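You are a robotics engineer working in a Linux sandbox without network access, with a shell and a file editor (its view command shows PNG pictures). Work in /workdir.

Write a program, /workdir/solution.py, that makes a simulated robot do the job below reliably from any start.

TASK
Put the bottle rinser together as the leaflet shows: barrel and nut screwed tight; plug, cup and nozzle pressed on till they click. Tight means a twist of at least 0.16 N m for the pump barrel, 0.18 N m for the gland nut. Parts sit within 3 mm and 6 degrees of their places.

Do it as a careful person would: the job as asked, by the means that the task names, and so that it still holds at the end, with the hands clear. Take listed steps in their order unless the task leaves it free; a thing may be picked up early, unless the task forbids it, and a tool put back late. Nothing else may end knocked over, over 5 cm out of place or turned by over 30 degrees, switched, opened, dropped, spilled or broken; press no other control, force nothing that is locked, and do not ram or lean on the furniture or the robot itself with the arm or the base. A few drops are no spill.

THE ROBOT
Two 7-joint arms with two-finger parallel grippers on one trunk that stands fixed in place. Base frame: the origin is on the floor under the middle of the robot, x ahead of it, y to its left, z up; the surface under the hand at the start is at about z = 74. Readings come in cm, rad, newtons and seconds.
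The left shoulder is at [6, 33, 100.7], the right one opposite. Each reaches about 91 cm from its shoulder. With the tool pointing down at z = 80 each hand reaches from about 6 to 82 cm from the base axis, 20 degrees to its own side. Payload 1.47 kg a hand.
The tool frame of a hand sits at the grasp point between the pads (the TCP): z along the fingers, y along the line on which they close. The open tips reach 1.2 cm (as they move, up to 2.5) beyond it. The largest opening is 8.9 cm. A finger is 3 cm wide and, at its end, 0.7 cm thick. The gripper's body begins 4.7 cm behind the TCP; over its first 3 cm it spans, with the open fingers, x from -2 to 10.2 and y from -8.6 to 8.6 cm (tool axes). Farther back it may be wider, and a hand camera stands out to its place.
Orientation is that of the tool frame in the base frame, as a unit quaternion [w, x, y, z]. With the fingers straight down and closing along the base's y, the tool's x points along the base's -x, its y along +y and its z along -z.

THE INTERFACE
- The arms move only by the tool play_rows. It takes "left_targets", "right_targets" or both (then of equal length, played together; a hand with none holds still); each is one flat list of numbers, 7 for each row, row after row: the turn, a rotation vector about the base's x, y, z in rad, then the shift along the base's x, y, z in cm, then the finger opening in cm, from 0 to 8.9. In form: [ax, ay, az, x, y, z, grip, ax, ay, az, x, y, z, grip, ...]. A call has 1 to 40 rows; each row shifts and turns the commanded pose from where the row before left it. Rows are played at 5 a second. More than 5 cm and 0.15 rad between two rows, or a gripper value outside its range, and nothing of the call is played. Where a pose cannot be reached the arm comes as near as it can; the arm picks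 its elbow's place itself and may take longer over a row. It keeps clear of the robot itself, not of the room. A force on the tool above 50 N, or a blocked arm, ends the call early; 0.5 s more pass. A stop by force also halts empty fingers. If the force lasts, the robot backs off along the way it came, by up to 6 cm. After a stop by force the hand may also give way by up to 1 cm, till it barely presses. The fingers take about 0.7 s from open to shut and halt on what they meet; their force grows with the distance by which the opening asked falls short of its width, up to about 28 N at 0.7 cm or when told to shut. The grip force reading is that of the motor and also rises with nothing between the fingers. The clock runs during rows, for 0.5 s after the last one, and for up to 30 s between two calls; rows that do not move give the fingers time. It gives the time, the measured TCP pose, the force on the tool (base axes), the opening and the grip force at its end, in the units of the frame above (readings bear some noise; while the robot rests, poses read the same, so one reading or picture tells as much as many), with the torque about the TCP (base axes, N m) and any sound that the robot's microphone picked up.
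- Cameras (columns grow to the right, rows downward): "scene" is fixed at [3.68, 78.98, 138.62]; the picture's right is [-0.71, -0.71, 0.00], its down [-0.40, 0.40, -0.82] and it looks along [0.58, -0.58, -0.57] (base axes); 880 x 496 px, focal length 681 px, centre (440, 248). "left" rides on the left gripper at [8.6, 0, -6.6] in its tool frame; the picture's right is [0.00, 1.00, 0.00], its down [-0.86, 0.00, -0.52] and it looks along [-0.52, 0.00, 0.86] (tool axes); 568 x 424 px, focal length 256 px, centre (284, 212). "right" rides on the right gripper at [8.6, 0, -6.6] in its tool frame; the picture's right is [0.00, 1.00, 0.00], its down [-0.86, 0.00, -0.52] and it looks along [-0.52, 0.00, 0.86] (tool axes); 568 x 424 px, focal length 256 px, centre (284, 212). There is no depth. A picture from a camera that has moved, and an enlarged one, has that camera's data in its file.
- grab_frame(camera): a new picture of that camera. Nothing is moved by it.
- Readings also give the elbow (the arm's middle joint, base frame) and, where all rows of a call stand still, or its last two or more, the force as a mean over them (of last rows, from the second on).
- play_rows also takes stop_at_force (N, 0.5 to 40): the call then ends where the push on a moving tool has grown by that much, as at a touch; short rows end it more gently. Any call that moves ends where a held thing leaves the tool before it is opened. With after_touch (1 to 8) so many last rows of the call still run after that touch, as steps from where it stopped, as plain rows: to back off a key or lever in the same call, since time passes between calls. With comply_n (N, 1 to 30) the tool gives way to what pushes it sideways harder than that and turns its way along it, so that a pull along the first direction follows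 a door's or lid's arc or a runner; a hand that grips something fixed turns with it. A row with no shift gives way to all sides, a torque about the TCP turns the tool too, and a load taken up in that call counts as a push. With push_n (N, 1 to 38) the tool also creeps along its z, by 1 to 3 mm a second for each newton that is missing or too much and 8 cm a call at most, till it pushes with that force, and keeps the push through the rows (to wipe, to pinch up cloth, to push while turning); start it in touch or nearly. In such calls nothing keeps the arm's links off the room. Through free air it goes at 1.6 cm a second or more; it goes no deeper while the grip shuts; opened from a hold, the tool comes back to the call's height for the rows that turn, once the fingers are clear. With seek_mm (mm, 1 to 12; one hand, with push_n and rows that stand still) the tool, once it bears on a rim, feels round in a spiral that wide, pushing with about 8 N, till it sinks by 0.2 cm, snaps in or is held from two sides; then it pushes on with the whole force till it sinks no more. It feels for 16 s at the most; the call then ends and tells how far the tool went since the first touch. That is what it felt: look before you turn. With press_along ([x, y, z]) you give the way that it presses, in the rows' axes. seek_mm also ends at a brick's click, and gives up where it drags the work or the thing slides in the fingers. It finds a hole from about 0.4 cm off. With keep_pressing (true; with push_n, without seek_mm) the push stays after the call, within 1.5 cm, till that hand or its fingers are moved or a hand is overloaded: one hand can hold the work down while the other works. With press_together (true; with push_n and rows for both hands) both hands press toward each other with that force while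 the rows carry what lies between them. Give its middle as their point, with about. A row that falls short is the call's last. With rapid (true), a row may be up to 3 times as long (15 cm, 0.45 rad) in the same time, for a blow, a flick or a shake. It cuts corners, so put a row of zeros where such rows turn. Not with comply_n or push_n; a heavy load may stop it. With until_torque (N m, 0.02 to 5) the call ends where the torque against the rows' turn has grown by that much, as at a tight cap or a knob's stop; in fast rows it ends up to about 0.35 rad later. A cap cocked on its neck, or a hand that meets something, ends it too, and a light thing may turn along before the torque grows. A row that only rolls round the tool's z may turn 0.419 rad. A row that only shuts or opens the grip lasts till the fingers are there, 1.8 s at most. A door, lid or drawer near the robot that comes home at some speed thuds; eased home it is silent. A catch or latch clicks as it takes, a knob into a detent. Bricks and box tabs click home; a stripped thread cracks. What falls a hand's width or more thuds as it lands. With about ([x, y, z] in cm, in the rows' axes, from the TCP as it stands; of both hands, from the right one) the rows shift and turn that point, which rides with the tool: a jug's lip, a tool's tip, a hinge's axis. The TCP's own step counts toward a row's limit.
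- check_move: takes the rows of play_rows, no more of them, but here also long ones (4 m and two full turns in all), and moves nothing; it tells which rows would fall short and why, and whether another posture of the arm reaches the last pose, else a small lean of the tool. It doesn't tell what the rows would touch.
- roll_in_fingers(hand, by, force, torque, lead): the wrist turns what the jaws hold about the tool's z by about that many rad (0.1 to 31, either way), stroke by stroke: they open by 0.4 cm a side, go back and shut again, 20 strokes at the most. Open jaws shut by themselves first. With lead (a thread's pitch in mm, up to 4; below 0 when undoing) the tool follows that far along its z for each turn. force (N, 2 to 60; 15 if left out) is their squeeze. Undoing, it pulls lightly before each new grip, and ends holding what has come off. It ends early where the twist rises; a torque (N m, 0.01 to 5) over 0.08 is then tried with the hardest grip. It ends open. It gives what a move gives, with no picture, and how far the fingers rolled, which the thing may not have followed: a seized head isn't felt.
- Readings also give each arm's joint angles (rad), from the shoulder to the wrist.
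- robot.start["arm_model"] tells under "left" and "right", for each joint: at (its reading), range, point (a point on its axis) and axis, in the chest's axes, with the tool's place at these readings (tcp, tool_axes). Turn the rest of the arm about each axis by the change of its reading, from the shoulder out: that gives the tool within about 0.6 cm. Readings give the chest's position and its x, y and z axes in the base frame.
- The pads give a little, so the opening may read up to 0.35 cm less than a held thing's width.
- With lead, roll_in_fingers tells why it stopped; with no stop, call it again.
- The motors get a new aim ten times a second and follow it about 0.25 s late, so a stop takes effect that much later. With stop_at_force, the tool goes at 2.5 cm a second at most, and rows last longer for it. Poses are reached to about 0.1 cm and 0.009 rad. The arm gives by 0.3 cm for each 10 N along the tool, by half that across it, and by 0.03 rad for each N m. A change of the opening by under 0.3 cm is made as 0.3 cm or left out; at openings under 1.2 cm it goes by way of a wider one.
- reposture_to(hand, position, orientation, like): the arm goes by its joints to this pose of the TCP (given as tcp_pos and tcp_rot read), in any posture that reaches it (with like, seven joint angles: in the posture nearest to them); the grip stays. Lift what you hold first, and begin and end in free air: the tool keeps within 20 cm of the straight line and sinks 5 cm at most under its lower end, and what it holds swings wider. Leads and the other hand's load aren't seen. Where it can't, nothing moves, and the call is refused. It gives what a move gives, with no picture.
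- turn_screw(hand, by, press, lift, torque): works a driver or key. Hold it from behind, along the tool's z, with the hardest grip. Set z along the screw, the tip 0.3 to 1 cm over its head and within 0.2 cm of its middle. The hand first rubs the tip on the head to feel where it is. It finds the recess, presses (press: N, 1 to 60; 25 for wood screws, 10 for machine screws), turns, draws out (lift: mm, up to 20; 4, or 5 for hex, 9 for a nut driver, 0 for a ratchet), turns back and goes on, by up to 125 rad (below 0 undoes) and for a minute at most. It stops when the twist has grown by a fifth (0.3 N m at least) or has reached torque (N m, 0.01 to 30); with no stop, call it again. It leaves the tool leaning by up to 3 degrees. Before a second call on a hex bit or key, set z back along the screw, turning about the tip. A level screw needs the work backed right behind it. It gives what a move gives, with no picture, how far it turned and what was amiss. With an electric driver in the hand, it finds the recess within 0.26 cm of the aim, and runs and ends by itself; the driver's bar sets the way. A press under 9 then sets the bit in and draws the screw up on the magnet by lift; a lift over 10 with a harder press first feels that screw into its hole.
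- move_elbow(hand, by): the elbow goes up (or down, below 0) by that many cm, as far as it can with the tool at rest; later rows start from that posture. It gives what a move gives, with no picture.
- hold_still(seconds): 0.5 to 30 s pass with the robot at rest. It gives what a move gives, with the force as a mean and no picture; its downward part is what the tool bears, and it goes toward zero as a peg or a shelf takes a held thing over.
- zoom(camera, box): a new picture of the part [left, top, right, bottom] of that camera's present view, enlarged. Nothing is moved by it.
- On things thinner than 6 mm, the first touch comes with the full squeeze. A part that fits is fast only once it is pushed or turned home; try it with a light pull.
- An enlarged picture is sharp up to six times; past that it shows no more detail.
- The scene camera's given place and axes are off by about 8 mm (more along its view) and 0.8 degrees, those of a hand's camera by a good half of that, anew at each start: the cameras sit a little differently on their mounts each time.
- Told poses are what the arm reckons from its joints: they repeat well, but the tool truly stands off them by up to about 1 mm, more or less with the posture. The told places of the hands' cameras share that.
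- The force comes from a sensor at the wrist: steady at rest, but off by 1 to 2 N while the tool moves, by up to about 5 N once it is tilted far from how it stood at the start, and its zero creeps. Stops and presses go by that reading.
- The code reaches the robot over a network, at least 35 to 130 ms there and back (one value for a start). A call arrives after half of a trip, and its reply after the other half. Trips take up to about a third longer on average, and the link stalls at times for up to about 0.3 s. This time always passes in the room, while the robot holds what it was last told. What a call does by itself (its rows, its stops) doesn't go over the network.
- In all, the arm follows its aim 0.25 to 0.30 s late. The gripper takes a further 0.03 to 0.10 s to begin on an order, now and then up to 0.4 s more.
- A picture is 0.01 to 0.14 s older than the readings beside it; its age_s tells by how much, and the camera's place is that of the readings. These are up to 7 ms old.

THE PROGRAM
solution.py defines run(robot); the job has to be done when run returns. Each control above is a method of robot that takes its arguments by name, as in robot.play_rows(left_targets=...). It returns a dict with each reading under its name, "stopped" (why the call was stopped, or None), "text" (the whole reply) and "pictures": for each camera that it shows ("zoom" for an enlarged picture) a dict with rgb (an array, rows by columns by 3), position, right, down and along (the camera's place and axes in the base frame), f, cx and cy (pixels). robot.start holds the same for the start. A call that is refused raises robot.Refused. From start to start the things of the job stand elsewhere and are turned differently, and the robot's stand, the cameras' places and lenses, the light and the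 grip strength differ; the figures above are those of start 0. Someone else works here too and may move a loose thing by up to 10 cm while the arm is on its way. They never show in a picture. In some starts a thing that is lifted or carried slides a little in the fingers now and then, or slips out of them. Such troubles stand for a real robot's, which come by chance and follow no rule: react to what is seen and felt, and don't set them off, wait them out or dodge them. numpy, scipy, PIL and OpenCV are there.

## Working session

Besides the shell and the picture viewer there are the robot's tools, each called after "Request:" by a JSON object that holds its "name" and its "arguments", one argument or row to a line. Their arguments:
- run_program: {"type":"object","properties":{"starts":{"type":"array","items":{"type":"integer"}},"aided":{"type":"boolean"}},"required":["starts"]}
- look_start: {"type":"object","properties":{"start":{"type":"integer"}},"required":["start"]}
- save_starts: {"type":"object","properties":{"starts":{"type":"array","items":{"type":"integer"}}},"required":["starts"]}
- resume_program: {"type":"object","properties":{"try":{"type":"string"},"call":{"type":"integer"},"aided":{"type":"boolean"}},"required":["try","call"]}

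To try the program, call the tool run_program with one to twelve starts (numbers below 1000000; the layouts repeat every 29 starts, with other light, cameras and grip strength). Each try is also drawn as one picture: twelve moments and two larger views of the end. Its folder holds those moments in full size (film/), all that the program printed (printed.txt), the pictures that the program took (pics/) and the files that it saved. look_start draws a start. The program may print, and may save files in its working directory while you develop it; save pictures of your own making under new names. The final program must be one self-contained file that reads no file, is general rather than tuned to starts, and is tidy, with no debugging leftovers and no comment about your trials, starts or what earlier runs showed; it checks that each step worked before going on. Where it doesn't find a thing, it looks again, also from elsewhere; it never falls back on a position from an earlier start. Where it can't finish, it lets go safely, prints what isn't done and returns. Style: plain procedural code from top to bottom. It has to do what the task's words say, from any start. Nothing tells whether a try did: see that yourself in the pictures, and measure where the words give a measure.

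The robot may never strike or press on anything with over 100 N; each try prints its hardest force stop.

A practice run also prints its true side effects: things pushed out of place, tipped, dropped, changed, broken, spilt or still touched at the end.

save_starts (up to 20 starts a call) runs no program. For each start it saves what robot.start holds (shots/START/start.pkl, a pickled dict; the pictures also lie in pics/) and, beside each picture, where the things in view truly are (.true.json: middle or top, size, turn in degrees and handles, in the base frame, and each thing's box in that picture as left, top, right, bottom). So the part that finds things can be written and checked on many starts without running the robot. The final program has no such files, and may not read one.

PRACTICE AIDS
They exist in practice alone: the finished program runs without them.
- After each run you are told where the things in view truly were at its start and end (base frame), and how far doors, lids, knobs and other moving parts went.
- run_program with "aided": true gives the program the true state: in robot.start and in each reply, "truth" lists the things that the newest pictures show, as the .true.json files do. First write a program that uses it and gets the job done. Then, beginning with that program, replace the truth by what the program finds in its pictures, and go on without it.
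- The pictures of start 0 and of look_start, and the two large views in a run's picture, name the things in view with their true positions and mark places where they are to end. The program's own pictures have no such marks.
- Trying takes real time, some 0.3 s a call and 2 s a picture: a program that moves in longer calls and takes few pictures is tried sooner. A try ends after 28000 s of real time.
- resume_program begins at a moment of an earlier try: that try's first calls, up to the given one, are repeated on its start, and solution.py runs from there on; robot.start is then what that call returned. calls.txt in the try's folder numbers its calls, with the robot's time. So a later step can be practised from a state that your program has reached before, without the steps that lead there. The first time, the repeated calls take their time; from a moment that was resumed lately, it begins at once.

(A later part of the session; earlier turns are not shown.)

```bash
cd /workdir && ls && wc -l src/*.py && cat mk.sh && cat tmp/q7.py && cat src/d_find.py
```

```text
__pycache__
data
dev
lg.sh
mk.sh
pics
runs
shots
sl.sh
solution.py
src
start0
tmp
  182 src/a_head.py
  144 src/b_arm.py
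  239 src/c_fit.py
  335 src/d_find.py
  194 src/e_room.py
  231 src/f_look.py
  333 src/g_handle.py
  521 src/h_job.py
 2179 total
#!/bin/sh
cd /workdir
cat src/[a-h]_*.py "$@" > solution.py
python3 -m py_compile solution.py
exec(open('/workdir/dev/lib.py').read())
import builtins
def max(*a,**k):
    r=builtins.max(*a,**k); globals()['LAST']=r; return r
res={}
for f in sorted(glob.glob('/workdir/runs/0[23]*_*/bore_*.pkl')):
    v,rig.bowl=pickle.load(open(f,'rb')); v=SimpleNamespace(**v); run=f.split('/')[-2]; name=f.split('_')[-2]
    for err in ([0,0,0],[0.2,0,0]):
        rig.fitted={'barrel':np.array([0,0,1.87])+err}
        for n in ('ball','spring'):
            shows_in_bore(v,n); res.setdefault((name,n,err[0]),[]).append(round(float(LAST),2))
for k,v in res.items(): v=sorted(v); print(k,v[:4],v[-3:])
# empty barrels seen from above
print(glob.glob('/workdir/runs/*/bore*empty*'),glob.glob('/workdir/data/*bore*'))
restore('039_start30','nut'); print('barrel offset',rig.fitted['barrel'])
restore('039_start32','spring'); print('barrel offset',rig.fitted['barrel'])
restore('039_start30','nut')
for n in (743,771):
    vs=[view_at('039_start30',k,'right') for k in zooms_before('039_start30',n)]
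    print([(round(s,2),P(p)) for s,p in locate('nut',vs)])

# ---------------------------------------------------------------- finding the boards and the leaflet

def polygons_of(view, clouds):
    """A mask of the picture that covers each of these convex clouds of points."""
    mask = np.zeros(view.rgb.shape[:2], np.uint8)
    for cloud in clouds:
        pixels = np.clip(project(view, cloud), -2e4, 2e4).astype(np.int32)
        cv2.fillConvexPoly(mask, cv2.convexHull(pixels), 1)
    return mask


def corners_of(box):
    return np.stack(np.meshgrid(*np.transpose(box)), axis=-1).reshape(-1, 3)


def finger_mask(view):
    boxes = finger_boxes(view.opening) + [[-0.12], [0.12]]
    boxes[..., 2] = np.maximum(boxes[..., 2], -5.5)
    return polygons_of(view, [carry(view.tool, corners_of(box)) for box in boxes])


def plan_view(views, level):
    """The mean of the views' pictures, laid on a level plane; rows run along x, columns along y."""
    points = np.stack(np.meshgrid(np.arange(20, 105, 0.25), np.arange(-60, 80, 0.25), [level],
                                  indexing="ij"), axis=-1)[:, :, 0]
    total = np.full(points.shape[:2] + (4,), 1e-6)
    for view in views:
        free = np.pad(1.0 - finger_mask(view)[1:-1, 1:-1], 1)
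        colours = log_colours(view, 1.4)
        colours -= np.median(colours[free > 0], axis=0)
        layer = sample(np.dstack([colours * free[..., None], free]), project(view, points))
        total += layer * (unit(view.camera[:3, 3] - points)[..., 2:] ** 4)
    return (total[..., :3] / total[..., 3:]).astype(np.float32)


def find_rectangle(plan, size, level, sides, taken=()):
    """Where a rectangle's rim is highest in the plan, against what lies outside these sides."""
    x, y = np.mgrid[-100:101, -100:101] * 0.25
    best = (-np.inf,)
    for yaw in np.radians(np.arange(-24, 25, 1.5)):
        along, across = x * np.cos(yaw) + y * np.sin(yaw), y * np.cos(yaw) - x * np.sin(yaw)
        beyond = np.array([-along, along, -across, across]) - np.repeat(size, 2)[:, None, None] / 2
        outside, wanted = beyond.max(axis=0), np.isin(beyond.argmax(axis=0), sides)
        pattern = -np.sign(outside) * np.clip(1.3 - np.abs(outside), 0, 0.5) * wanted
        score = cv2.filter2D(plan, -1, (pattern - pattern.sum() * abs(pattern) / abs(pattern).sum()))
        for pose in taken:
            spot = np.round((pose[1::-1, 3] - [-60, 20]) / 0.25).astype(int)
            cv2.circle(score, spot.tolist(), 80, -1e9, -1)
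        row, column = np.unravel_index(score.argmax(), score.shape)
        if score[row, column] > best[0]:
            best = score[row, column], frame([20 + row / 4, column / 4 - 60, level], turn(UP * yaw))
    return best[1]


def find_furniture(views):
    plan = plan_view(views, TABLE + 1)
    wooden = np.abs(plan[..., 0] + plan[..., 2] - 2 * plan[..., 1]) < 0.25
    brown = np.clip(plan[..., 0] - plan[..., 1], -0.1, 0.15) * 3 - np.clip(plan[..., 1], -0.8, 0.3)
    brown = np.where(wooden, brown, 0.3).astype(np.float32)
    rig.boards = {}
    for name, size in BOARDS.items():
        pose = find_rectangle(brown, size, TABLE + 1, (0, 1, 2, 3), rig.boards.values())
        fits = [fit(name, pose @ frame([0, aside, 0]), views, (0.3, 0.12), ON_TABLE)
                for aside in (-0.6, 0, 0.6)]
        rig.boards[name] = max(fits, key=lambda f: sum(agreement(name, f, view) for view in views))
    plan = plan_view(views, TABLE)
    pale = np.clip(plan[..., 2] - plan[..., 0], 0, 0.2) * (np.arange(len(plan)) > 220)[:, None]
    pose = find_rectangle(pale.astype(np.float32), (6, 42), TABLE, (0, 2, 3)) @ frame([-3, 0, 0])
    rig.leaflet = fit("leaflet", pose, views, (0.5, 0.25, 0.12), ON_TABLE)
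    rig.ground = np.full(MAP_SHAPE, TABLE, np.float32)
    for name, pose in rig.boards.items():
        paint(rig.ground, carry(pose, rim_of(name)), TABLE + 1)
        for x, y, radius, height, hole in PEGS[name]:
            paint(rig.ground, carry(pose, [x, y, 0] + radius * CIRCLE), TABLE + 1 + height)
            if hole:
                paint(rig.ground, carry(pose, [x, y, 0] + hole * CIRCLE), TABLE + 1)
    for share in np.linspace(0, 1, 120):
        x, y, z = share * LEAFLET[0] + (1 - share) * LEAFLET[1]
        paint(rig.ground, carry(rig.leaflet, [(x, y, 0), (x, -y, 0), (20, -y, 0), (20, y, 0)]), TABLE + z)


# ---------------------------------------------------------------- height maps

MAP_CORNER, MAP_SHAPE, MAP_CELL = np.array([0, -90]), (1200, 1900), 0.1
CIRCLE = np.array([heading(angle) for angle in np.linspace(0, 2 * np.pi, 32, endpoint=False)])


def cells_of(points):
    cells = np.round((points[..., :2] - MAP_CORNER) / MAP_CELL).astype(np.int32)
    cells = np.clip(cells, 0, np.array(MAP_SHAPE) - 1)
    return cells[..., 0], cells[..., 1]


def paint(heights, corners, height):
    cv2.fillConvexPoly(heights, np.stack(cells_of(corners)[::-1], axis=1), float(height))


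def floor_under(points):
    """The height of what a thing would lie on at these places."""
    floor = rig.ground[cells_of(points)]
    if "bowl" in rig.fitted:
        inside = np.linalg.norm(points[..., :2] - rig.bowl[:2, 3], axis=-1) < 8
        floor = np.where(inside, TABLE + (6.4 if "grid" in rig.fitted else 0.8), floor)
    return floor


def rest_error(name, pose):
    """How far the part floats over what it could lie on, is sunk into it, or overhangs it."""
    points = carry(pose, surface_of(name, 0.08 * size_of(name)))
    gaps = points[:, 2] - floor_under(points + 0.2 * CIRCLE[::8, None])
    bearing = points[gaps.min(axis=0) < max(gaps.min(), 0) + 0.2] - middle_of(name, pose)
    overhang = (bearing @ CIRCLE.T).min(axis=0).max() - 0.15 * size_of(name)
    return max(gaps.min(), -gaps.max(axis=0).min(), overhang, 0)


# ---------------------------------------------------------------- finding the parts

def scale_of(view):
    """About how many pixels a cm takes on the table."""
    ray = view.camera[:3, :3] @ np.r_[(view.rgb.shape[1::-1] - 2 * view.centre) / 2 / view.f, 1]
    return view.f * -ray[2] / (view.camera[2, 3] - TABLE - 2)


def colour_masks(view, colour):
    """Masks of what looks like this colour, from a lenient one to a strict one."""
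    picture = log_colours(view, scale_of(view) / 40)
    red, blue = picture[..., 0] - picture[..., 1], picture[..., 2] - picture[..., 1]
    if colour == "red":
        return [(red > 0.3) & (red + blue > level) for level in (0.25, 0.5)]
    if colour == "orange":
        return [(red > level) & (red + blue < 0.35) & (2 * red + blue > 0) for level in (0.48, 0.56)]
    if colour == "yellow":
        return [(blue < level) & (red > 0) & (red < 0.55) for level in (-0.65, -0.9)]
    if colour == "green":
        return [(red < level) & (blue < 0) for level in (0.0, -0.15)]
    if colour == "blue":
        return [(blue > level) & (blue > red + level) for level in (-0.12, -0.03, 0.08)]
    if colour == "black":
        return [(picture.max(axis=2) < np.log(level)) & (abs(red + blue) < 0.25) & (blue < 0.1)
                for level in (80, 64, 50, 40, 31)]
    if colour == "white":
        pale = blue - red
        plain = (abs(red + blue) < 0.2) & (pale < 0)
        return [plain & (pale > level) for level in np.median(pale) + np.arange(-0.03, 0.3, 0.04)]
    speckles = speckle_in(view), speckle_in(view, cv2.MORPH_BLACKHAT)
    return [speckle > level for speckle in speckles for level in (0.07, 0.12, 0.2, 0.33)]


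def disc(radius):
    return cv2.getStructuringElement(cv2.MORPH_ELLIPSE, (2 * int(radius) + 3,) * 2)


def speckle_in(view, kind=cv2.MORPH_TOPHAT):
    """How much the picture glitters round each pixel, as bright steel does."""
    scale = scale_of(view)
    grey = log_colours(view, scale / 45, 10)[..., 1]
    glints = cv2.morphologyEx(grey, kind, disc(0.12 * scale))
    return cv2.morphologyEx(glints, cv2.MORPH_CLOSE, disc(0.2 * scale))


def outlines_in(view, colour, covered):
    """Each patch of the colour as the planes through the eye that touch it from all sides.

    A plane is (normal, offset, weight); it weighs little where something cuts the patch off.
    """
    cut = cv2.dilate(np.pad(covered[1:-1, 1:-1], 1, constant_values=1), np.ones((7, 7)))
    sides = np.array([heading(a)[:2] for a in np.arange(24) * np.pi / 12])
    speck = disc((0.1 if colour == "steel" else 0.04) * scale_of(view))
    outlines = []
    for mask in colour_masks(view, colour):
        mask = cv2.morphologyEx((mask & (covered == 0)).astype(np.uint8), cv2.MORPH_OPEN, speck)
        for contour in cv2.findContours(mask, cv2.RETR_LIST, cv2.CHAIN_APPROX_SIMPLE)[0]:
            if cv2.contourArea(contour, True) < -(0.4 * scale_of(view)) ** 2:
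                touch = contour[(contour[:, 0] @ sides.T).argmax(axis=0), 0]
                offsets = ((touch - view.centre) * sides).sum(axis=1) + 0.5
                normals = unit(np.c_[sides, -offsets / view.f]) @ view.camera[:3, :3].T
                weights = np.where(cut[touch[:, 1], touch[:, 0]], 1e-3, 1.0)
                outlines.append(np.c_[normals, normals @ view.camera[:3, 3], weights])
    return outlines


def extent_of(name, axes, normals):
    """How far a part with each of these axes reaches from its middle along each normal."""
    section = SECTIONS[name] if name != "grid" else np.r_[SECTIONS[name], SECTIONS["hub"]]
    radii, heights = cv2.convexHull(section.astype(np.float32))[:, 0].T
    cosines = (axes @ normals.T)[..., None]
    return (cosines * (heights - height_of(name) / 2)
            + np.sqrt(np.maximum(1 - cosines ** 2, 0)) * radii).max(axis=2)


def axes_to_try(name, count):
    """Axes spread evenly over all the ways that the part may lie; the first is upright."""
    lowest = {"bowl": 1, "grid": 0.9, "seal": 0, "strainer": 0, "spring": 0}.get(name, -1)
    rises = np.linspace(1, lowest, int(count * (1 - lowest) / 2) + 1)
    angles, flat = 2.39996 * np.arange(len(rises)), np.sqrt(1 - rises ** 2)
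    return np.c_[flat * np.cos(angles), flat * np.sin(angles), rises]


def fit_outline(name, planes, axes, floor=TABLE + 0.6, firmness=0.02):
    """For each axis, where the part's middle lies within the planes, and how well it fits."""
    planes = np.r_[planes, [[0, 0, -1, -floor, firmness]]]
    normals, weights = planes[:, :3], planes[:, 4]
    wanted = planes[:, 3] - extent_of(name, axes, normals)
    tolerance = 0.07 + 0.025 * size_of(name)
    trust = np.ones_like(wanted)
    for width in (8, 4, 2, 1.5):
        weighted = (trust * weights)[:, None] * normals.T
        middles = np.linalg.solve(weighted @ normals, weighted @ wanted[..., None])[..., 0]
        misses = (middles @ normals.T - wanted) / tolerance
        trust = 1 / (1 + (misses / width) ** 2) ** 2
        trust[:, -1] = 1
    quality = (1 / (1 + misses[:, :-1] ** 2)) @ weights[:-1] / (0.3 + 0.7 * weights[:-1]).sum()
    return middles, quality / (1 + (misses[:, -1] * tolerance / 2.5) ** 4)


def pose_from(name, middle, axis):
    return frame(middle - axis * height_of(name) / 2, tipped(axis))


def covered_in(view, name):
    """Where the fingers, or things that could be taken for the part, are in the picture."""
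    clouds = [carry(rig.leaflet, LEAFLET)] if COLOURS[name] in ("white", "steel") else []
    if name == "ball":
        clouds += [(carry(pose, surface_of(other, 0.5)) + 0.25 * CIRCLE[::8, None]).reshape(-1, 3)
                   for other, pose in things("ball")
                   if other != "bowl" and unit(pose[:3, 3] - view.camera[:3, 3]) @ view.camera[:3, 2] > 0.4]
    return finger_mask(view) | polygons_of(view, clouds)


def on_table(point):
    """Whether a part could be there; the leaflet shows pictures of all of them."""
    ahead, aside, _ = carry(inverse(rig.leaflet), point)
    return 20 < point[0] < 95 and abs(point[1]) < 75 and (ahead < -0.6 or abs(aside) > 24)


def sightings_of(name, views):
    """Patches in the shape of the part as (quality, middle, view's index, planes), best first."""
    found, axes = [], axes_to_try(name, 150)
    for index, view in enumerate(views):
        for planes in outlines_in(view, COLOURS[name], covered_in(view, name)):
            if fit_outline(name, planes, axes[::12])[1].max() > 0.1:
                middles, quality = fit_outline(name, planes, axes)
                found.append((quality.max(), middles[quality.argmax()], index, planes))
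    found = [s for s in found if s[0] > 0.25 and on_table(s[1])]
    return sorted(found, key=lambda s: -s[0])


def in_sight(view, point, share=0.48):
    pixel = project(view, point) / view.rgb.shape[1::-1]
    return (abs(pixel - 0.5) < share).all() and not behind_fingers(view, point[None], 0.2)[0]


def ball_places(views):
    """Small pale and glittering spots as (score, pose), best first."""
    points = np.stack(np.meshgrid(np.arange(24, 88, 0.15), np.arange(-55, 65, 0.15), [0],
                                  indexing="ij"), axis=-1)[:, :, 0]
    floor = cv2.morphologyEx(floor_under(points), cv2.MORPH_OPEN, disc(8))
    points[..., 2] = floor + 0.95
    total, count = np.zeros((2,) + floor.shape)
    for view in views:
        picture = log_colours(view, 1)
        free = np.pad(1 - covered_in(view, "ball")[1:-1, 1:-1], 1).astype(np.float32)
        pale = np.clip(picture[..., 2] - picture[..., 0], -0.8, 0)
        pale, glitter, free = np.moveaxis(sample(np.dstack([pale, speckle_in(view), free]),
                                                 project(view, points)), 2, 0)
        pale, glitter = (cv2.morphologyEx(cv2.GaussianBlur(layer, (0, 0), 1.6), cv2.MORPH_TOPHAT, disc(6))
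                         for layer in (pale, glitter))
        free = cv2.erode(free, disc(1))
        total += np.tanh(3.2 * np.sqrt(pale * glitter)) * free
        count += free
    score, found = total / np.maximum(count, 1.5), []
    for _ in range(5):
        best = np.unravel_index(score.argmax(), score.shape)
        found.append((score[best], frame([*points[best][:2], floor[best]])))
        cv2.circle(score, (int(best[1]), int(best[0])), 12, 0, -1)
    return found


def best_pose(name, planes, views, presence):
    """The pose that best explains the planes and the views' edges, as (score, pose)."""
    axes, options = axes_to_try(name, 3000), []
    middles, quality = fit_outline(name, planes, axes)
    left = quality * (quality > 0.6 * quality.max())
    while left.max() > 0 and len(options) < 4:
        best = left.argmax()
        left *= axes @ axes[best] < 0.9
        options.append((quality[best], pose_from(name, middles[best], axes[best]), FREE))
    for floor in np.unique(floor_under(middles[quality.argmax()] + CIRCLE))[:3]:
        for chosen in (axes[:1], -axes[:1], np.r_[CIRCLE, CIRCLE @ turn(UP * np.pi / 32)]):
            middles, quality = fit_outline(name, planes, chosen, floor, 1e4)
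            best = quality.argmax()
            if quality[best] > 0.4 * options[0][0] and chosen[best, 2] > axes[-1, 2] - 0.01:
                options.append((quality[best], pose_from(name, middles[best], chosen[best]), SETTLED))
    if name == "barrel":
        # Its wall takes on the colour of the table, so that only its top may be in the outline.
        quality, pose, _ = options[0]
        top = max(pose[:3, 3], carry(pose, UP * height_of(name)), key=lambda end: end[2])
        for foot in top + np.r_[[0 * UP], 0.8 * CIRCLE[::6]]:
            pose = frame([*foot[:2], np.median(floor_under(foot + 2.6 * CIRCLE))])
            options.append((quality, fit(name, pose, views, (0.6,), ON_TABLE), SETTLED))
    results = []
    for quality, pose, slack in options:
        score = quality * presence
        if name != "spring":
            pose = fit(name, pose, views, (0.25, 0.12, 0.06), slack)
            score = 0.3 * score + 0.7 * np.mean([agreement(name, pose, view) for view in views])
        score *= 0.3 + 0.7 * np.mean([in_sight(view, middle_of(name, pose), 0.5) for view in views])
        score *= 1 - 0.4 * min(rest_error(name, pose), 0.7) - 0.08 * (pose[2, 2] < -0.7)
        results.append((score * (1.05 if slack == SETTLED else 1), pose))
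    return max(results, key=lambda result: result[0])


def locate(name, views):
    """The part's most likely poses in these views as (score, pose), best first."""
    if name == "ball":
        return ball_places(views)
    sightings, used, results = sightings_of(name, views), set(), []

    def showing(seed):
        """The sightings whose patches cover the middle of this one, which comes first."""
        return [seed] + [k for k, (*_, planes) in enumerate(sightings)
                         if (planes[:, :3] @ sightings[seed][1] - planes[:, 3]).max() < 0.4]

    for seed in range(len(sightings)):
        if seed in used or len(results) == 4:
            continue
        alike = [k for k in showing(seed) if sightings[k][2] == sightings[seed][2]]
        near = max(map(showing, alike[:6]), key=lambda some: len({sightings[k][2] for k in some}))
        used.update(alike + near)
        spot, group = sightings[near[0]][1], dict(sightings[k][2:] for k in reversed(near))
        seeing = [view for index, view in enumerate(views) if index in group or in_sight(view, spot)]
        presence = len(group) / max(len(seeing), 2)
        results.append(best_pose(name, np.concatenate(list(group.values())), seeing, presence))
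    return sorted(results, key=lambda result: -result[0])
```

```bash
cd /workdir && cat src/a_head.py && cat dev/lib.py
```

```text
"""Puts the bottle rinser together in the order of its leaflet.

Lengths are in cm, angles in rad, forces in N. A pose is a 4 x 4 matrix; a part's pose has its
origin in the middle of its foot and its z along its axis.
"""
import heapq
from functools import cache
from itertools import chain, islice, permutations
from types import SimpleNamespace

import cv2
import numpy as np
from scipy.spatial.transform import Rotation

HANDS = ("left", "right")
SIDE = {"left": 1, "right": -1}
UP = np.array([0.0, 0.0, 1.0])
OPEN = 8.9
TABLE = 74.0
CAMERA_AXES = Rotation.from_euler("zy", [90, -31.146], degrees=True).as_matrix()

# Sections of the parts as (radius, height), running counter-clockwise round the material.
SECTIONS = {
    "bowl": [(0, 0), (.5, 0), (.5, .3), (7.3, .3), (7.78, .8), (8.68, 5.7), (8.98, 5.7), (8.98, 6), (8.38, 6),
             (7.45, 1.0), (7.2, .8), (2.2, .8), (2.2, 1.22), (2.07, 1.35), (1.09, 1.35),
             (1.09, 3.15), (1.03, 3.2), (0, 2.8)],
    "drain": [(.6, 0), (1, 0), (1, .8), (.7, .8), (.6, .7)],
    "strainer": [(2.305, 0), (2.695, 0), (2.695, 2.4), (2.305, 2.4)],
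    "plug": [(0, 0), (.48, 0), (.565, .1), (.565, .7), (.898, .7), (.898, 2.29), (.82, 2.37),
             (0, 2.37)],
    "seal": [(1.193, 0), (1.798, 0), (1.798, .45), (1.745, .5), (1.193, .5)],
    "barrel": [(1.16, 0), (1.71, 0), (1.71, 2.3), (1.71, 6.22), (1.42, 6.22), (1.42, 7.5),
               (1.27, 7.5), (1.16, 7.39)],
    "ball": [(.7 * np.sin(a), .7 - .7 * np.cos(a)) for a in np.linspace(0, np.pi, 7)],
    "spring": [(.9, 0), (1.075, 0), (1.075, 4.5), (.9, 4.5)],
    "plunger": [(0, 0), (1.11, 0), (1.11, .87), (.598, .87), (.598, 4.7), (.445, 4.7),
                (.445, 9.38), (.32, 9.48), (0, 9.48)],
    "bush": [(.665, 0), (1.112, 0), (1.112, .6), (1.456, .6), (1.456, .81), (1.405, .86),
             (.905, .86), (.905, 2.13), (.855, 2.18), (.665, 2.18)],
    "nut": [(1.5, 0), (2.103, 0), (2.103, 1.53), (2.05, 1.58), (.975, 1.58), (.975, 1.2),
            (1.5, 1.2)],
    "grid": [(7.56, 0), (8.2, 0), (8.2, .6), (8.96, .6), (8.96, .93), (7.56, .93)],
    "hub": [(2.34, .6), (2.75, .6), (2.75, 2.38), (2.34, 2.38)],
    "cup": [(.49, 0), (.955, 0), (.955, 1.2), (2.703, 2.41), (2.703, 3.62), (2.446, 3.62),
            (2.446, 2.58), (.49, 1.41)],
    "nozzle": [(0, 0), (.853, 0), (.853, 1.77), (.4, 2.6), (.149, 2.6), (0, 2.6)],
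}
SECTIONS = {name: np.array(s + s[:1], float).round(4) for name, s in SECTIONS.items()}

COLOURS = {"bowl": "red", "cup": "red", "seal": "orange", "plunger": "yellow", "bush": "green",
           "strainer": "blue", "nut": "blue", "plug": "black", "nozzle": "black", "grid": "white",
           "barrel": "white", "spring": "steel", "ball": "steel"}
BOARDS = {"pump board": (28, 25), "grid board": (29, 22)}
# The boards' pegs and rings as (x, y, radius, height, radius of the hole).
PEGS = {"pump board": [(10, 8.5, 1, 1.15, 0), (10, 0, 1.61, .85, 1.2), (10, -8.5, .4, 1.4, 0),
                       (0, 8.5, .3, .5, 0), (-10, 8.5, 1.03, .5, .63), (-10, 0, 1, .1, .6),
                       (-10, -8.5, .66, 1.4, 0)],
        "grid board": [(-10.85, -5, .93, .7, 0)]}
LEAFLET = np.array([(13.4, -21, 26.5), (0, -21, 0), (0, 21, 0), (13.4, 21, 26.5)])

rig = SimpleNamespace()
inverse = np.linalg.inv


class Trouble(Exception):
    """A step did not work out."""


class Lost(Trouble):
    """A part is gone, so trying again is of no use."""


def things(but=None):
    """The parts whose places are known, as (name, pose)."""
    fitted = [(name, shifted(rig.bowl, shift)) for name, shift in rig.fitted.items()]
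    return [(name, pose) for name, pose in [*rig.loose.items(), *fitted] if name != but]


# ---------------------------------------------------------------- geometry

def unit(vectors):
    return vectors / np.maximum(np.linalg.norm(vectors, axis=-1, keepdims=True), 1e-9)


def turn(vector):
    return cv2.Rodrigues(np.array(vector, float))[0]


def turn_vector(axes):
    return Rotation.from_matrix(axes).as_rotvec()


def frame(position=(0, 0, 0), axes=np.eye(3)):
    pose = np.eye(4)
    pose[:3, :3], pose[:3, 3] = axes, position
    return pose


def carry(pose, points):
    """Points given in the pose's frame, in the frame that the pose is given in."""
    return np.asarray(points, float) @ pose[:3, :3].T + pose[:3, 3]


def shifted(pose, shift):
    return frame(pose[:3, 3] + shift, pose[:3, :3])


def heading(azimuth):
    return np.array([np.cos(azimuth), np.sin(azimuth), 0.0])


def tipped(axis):
    """The shortest turn that takes the vertical to this axis."""
    hinge = np.cross(UP, axis) + [1e-8, 0, 0]
    return turn(hinge / np.linalg.norm(hinge) * np.arccos(np.clip(axis[2], -1, 1)))


def tilt_of(pose):
    return np.arccos(np.clip(pose[2, 2], -1, 1))


@cache
def height_of(name):
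    return SECTIONS["hub" if name == "grid" else name][:, 1].max()


def radius_of(name):
    return SECTIONS[name][:, 0].max()


@cache
def size_of(name):
    """The radius of a ball round the part."""
    return np.hypot(radius_of(name), height_of(name) / 2)


@cache
def surface_of(name, spacing):
    """Points all over the part, in its own frame."""
    section, rings = SECTIONS[name], []
    if name == "grid":
        section = np.r_[section[:-1], [(2.75, 0.93)], SECTIONS["hub"][2:]]
    for start, end in zip(section, section[1:]):
        count = int(np.linalg.norm(end - start) / spacing) + 1
        for radius, height in np.linspace(start, end, count, endpoint=False):
            angles = np.linspace(0, 2 * np.pi, int(6.3 * radius / spacing) + 1, endpoint=False)
            rings.append(np.c_[radius * np.cos(angles), radius * np.sin(angles), 0 * angles + height])
    return np.concatenate(rings)


def rim_of(board):
    return np.array([(1, 1, 0), (-1, 1, 0), (-1, -1, 0), (1, -1, 0), (1, 1, 0)]) * [*BOARDS[board], 0] / 2


def middle_of(name, pose):
    return carry(pose, UP * height_of(name) / 2)


def lowest_of(name, pose):
    radii, heights = SECTIONS[name].T
    return pose[2, 3] + (heights * pose[2, 2] - radii * np.sin(tilt_of(pose))).min()


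def pointing_down(position, yaw, pitch=0.0):
    """A tool pose with the fingers down; at yaw 0 the camera is on the robot's side."""
    return frame(position, turn(UP * yaw) @ turn([0, np.pi + pitch, 0]))


def tip_reach(opening):
    """How far the finger tips stand beyond the TCP; they swing on a parallel linkage."""
    return np.sqrt(5.5 ** 2 - (opening / 2 - 0.9) ** 2) - 3.0


def finger_boxes(opening):
    """Both fingers' pads, backs and links as (low corner, high corner) in the tool frame."""
    side, tip = opening / 2, tip_reach(opening)
    one = np.array([[(-1.5, side, tip - 3.9), (1.5, side + 0.7, tip)],
                    [(-0.9, side + 0.7, tip - 3.9), (0.9, side + 1.25, tip - 0.6)],
                    [(-1.6, side, -4.7), (1.6, side + 1.6, tip - 3.7)],
                    [(-1.6, side, -8.0), (1.6, 5.6 + 0.34 * opening, min(tip - 5.6, -3.6))]])
    return np.concatenate([one, np.sort(one * [1, -1, 1], axis=1)])

import sys,glob,json,pickle
for f in sorted(x[9:] for x in glob.glob('/workdir/src/*.py'))+['dev/tools.py']: exec(compile(open('/workdir/'+f).read(),f,'exec'))
NAMES={'rinser bowl':'bowl','strainer ring':'strainer','seal ring':'seal','valve ball':'ball','spring':'spring','plunger':'plunger','guide bush':'bush','drip grid':'grid','drain plug':'plug','pump barrel':'barrel','gland nut':'nut','bottle cup':'cup','spray nozzle':'nozzle'}
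STARTS=(0,1,2,3,5,6,7,8,9,10,11,12,13,15)
def dataset(s,calibrated=True):
    d=pickle.load(open(f'/workdir/data/sv/{s}.pkl','rb'))
    D=SimpleNamespace(s=s,wide=[SimpleNamespace(**v) for v in d['views']],close={n:[SimpleNamespace(**v) for v in vs] for n,vs in d['close'].items()},truth={NAMES.get(k,k):t for k,t in d['truth'].items()},mount=d['mount'],start=d['start'],pictures=d['pictures'])
    if calibrated:
        D.mount=pickle.load(open(f'/workdir/data/sv/m{s}.pkl','rb'))
        for v in D.wide+sum(D.close.values(),[]): v.camera=v.tool@D.mount[v.hand]
    D.upright={n:frame([*t['centre'][:2],t['foot_top_z'][0]]) for n,t in D.truth.items() if n in SECTIONS and t['tilt']==0}
    return D
import gzip
rig.mishaps=0
def restore(run,step):
    vars(rig).update(pickle.load(gzip.open(f'/workdir/runs/{run}/ck_{step}.pkl')))
def views_in(path): return [SimpleNamespace(**v) for v in pickle.load(open(path,'rb'))]
import re,os,functools
from PIL import Image
@functools.cache
def zoom_files(run):
    calls=[int(l.split()[0]) for l in open(f'/workdir/runs/{run}/calls.txt') if l.split()[-1]=='zoom']
    return dict(zip(calls,sorted((f[:-4] for f in glob.glob(f'/workdir/runs/{run}/pics/*_zoom.png')),key=lambda f:int(f.split('/')[-1][:-5]))))
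def pic_at(run,n):
    p=zoom_files(run)[n]; d=json.load(open(p+'.json')); d['rgb']=np.array(Image.open(p+'.png').convert('RGB')); return d
@functools.cache
def mounts_of(run):
    off={}; mount=None
    for f in glob.glob(f'/workdir/runs/{run}/ck_*.pkl'):
        d=pickle.load(gzip.open(f)); step=f.split('ck_')[1][:-4]; h=d['working']
        n=int(re.findall(r'#(\d+)\] == \w+ '+step,open(f'/workdir/runs/{run}/log.txt').read())[-1])
        if step!='bowl': mount=d['mount']
        if n in zoom_files(run) and h:
            c=camera_pose(pic_at(run,n)); off[h]=inverse(frame(d['reading'][h+'_tcp_pos'],c[:3,:3]@CAMERA_AXES.T))@c
    return off,mount
def view_at(run,n,hand,opening=8.9):
    off,mount=mounts_of(run); p=pic_at(run,n); tool=camera_pose(p)@inverse(off[hand])
    return SimpleNamespace(hand=hand,rgb=p['rgb'],f=p['f'],blurred={},tool=tool,centre=np.array([p['cx'],p['cy']])-0.5,camera=tool@mount[hand],opening=opening)
def zooms_before(run,n,k=2):
    return [m for m in range(n-12,n+1) if m in zoom_files(run)][-k:]
def P(T): return f'{T[:3,3].round(2)} t{np.degrees(tilt_of(T)):.1f}'
```

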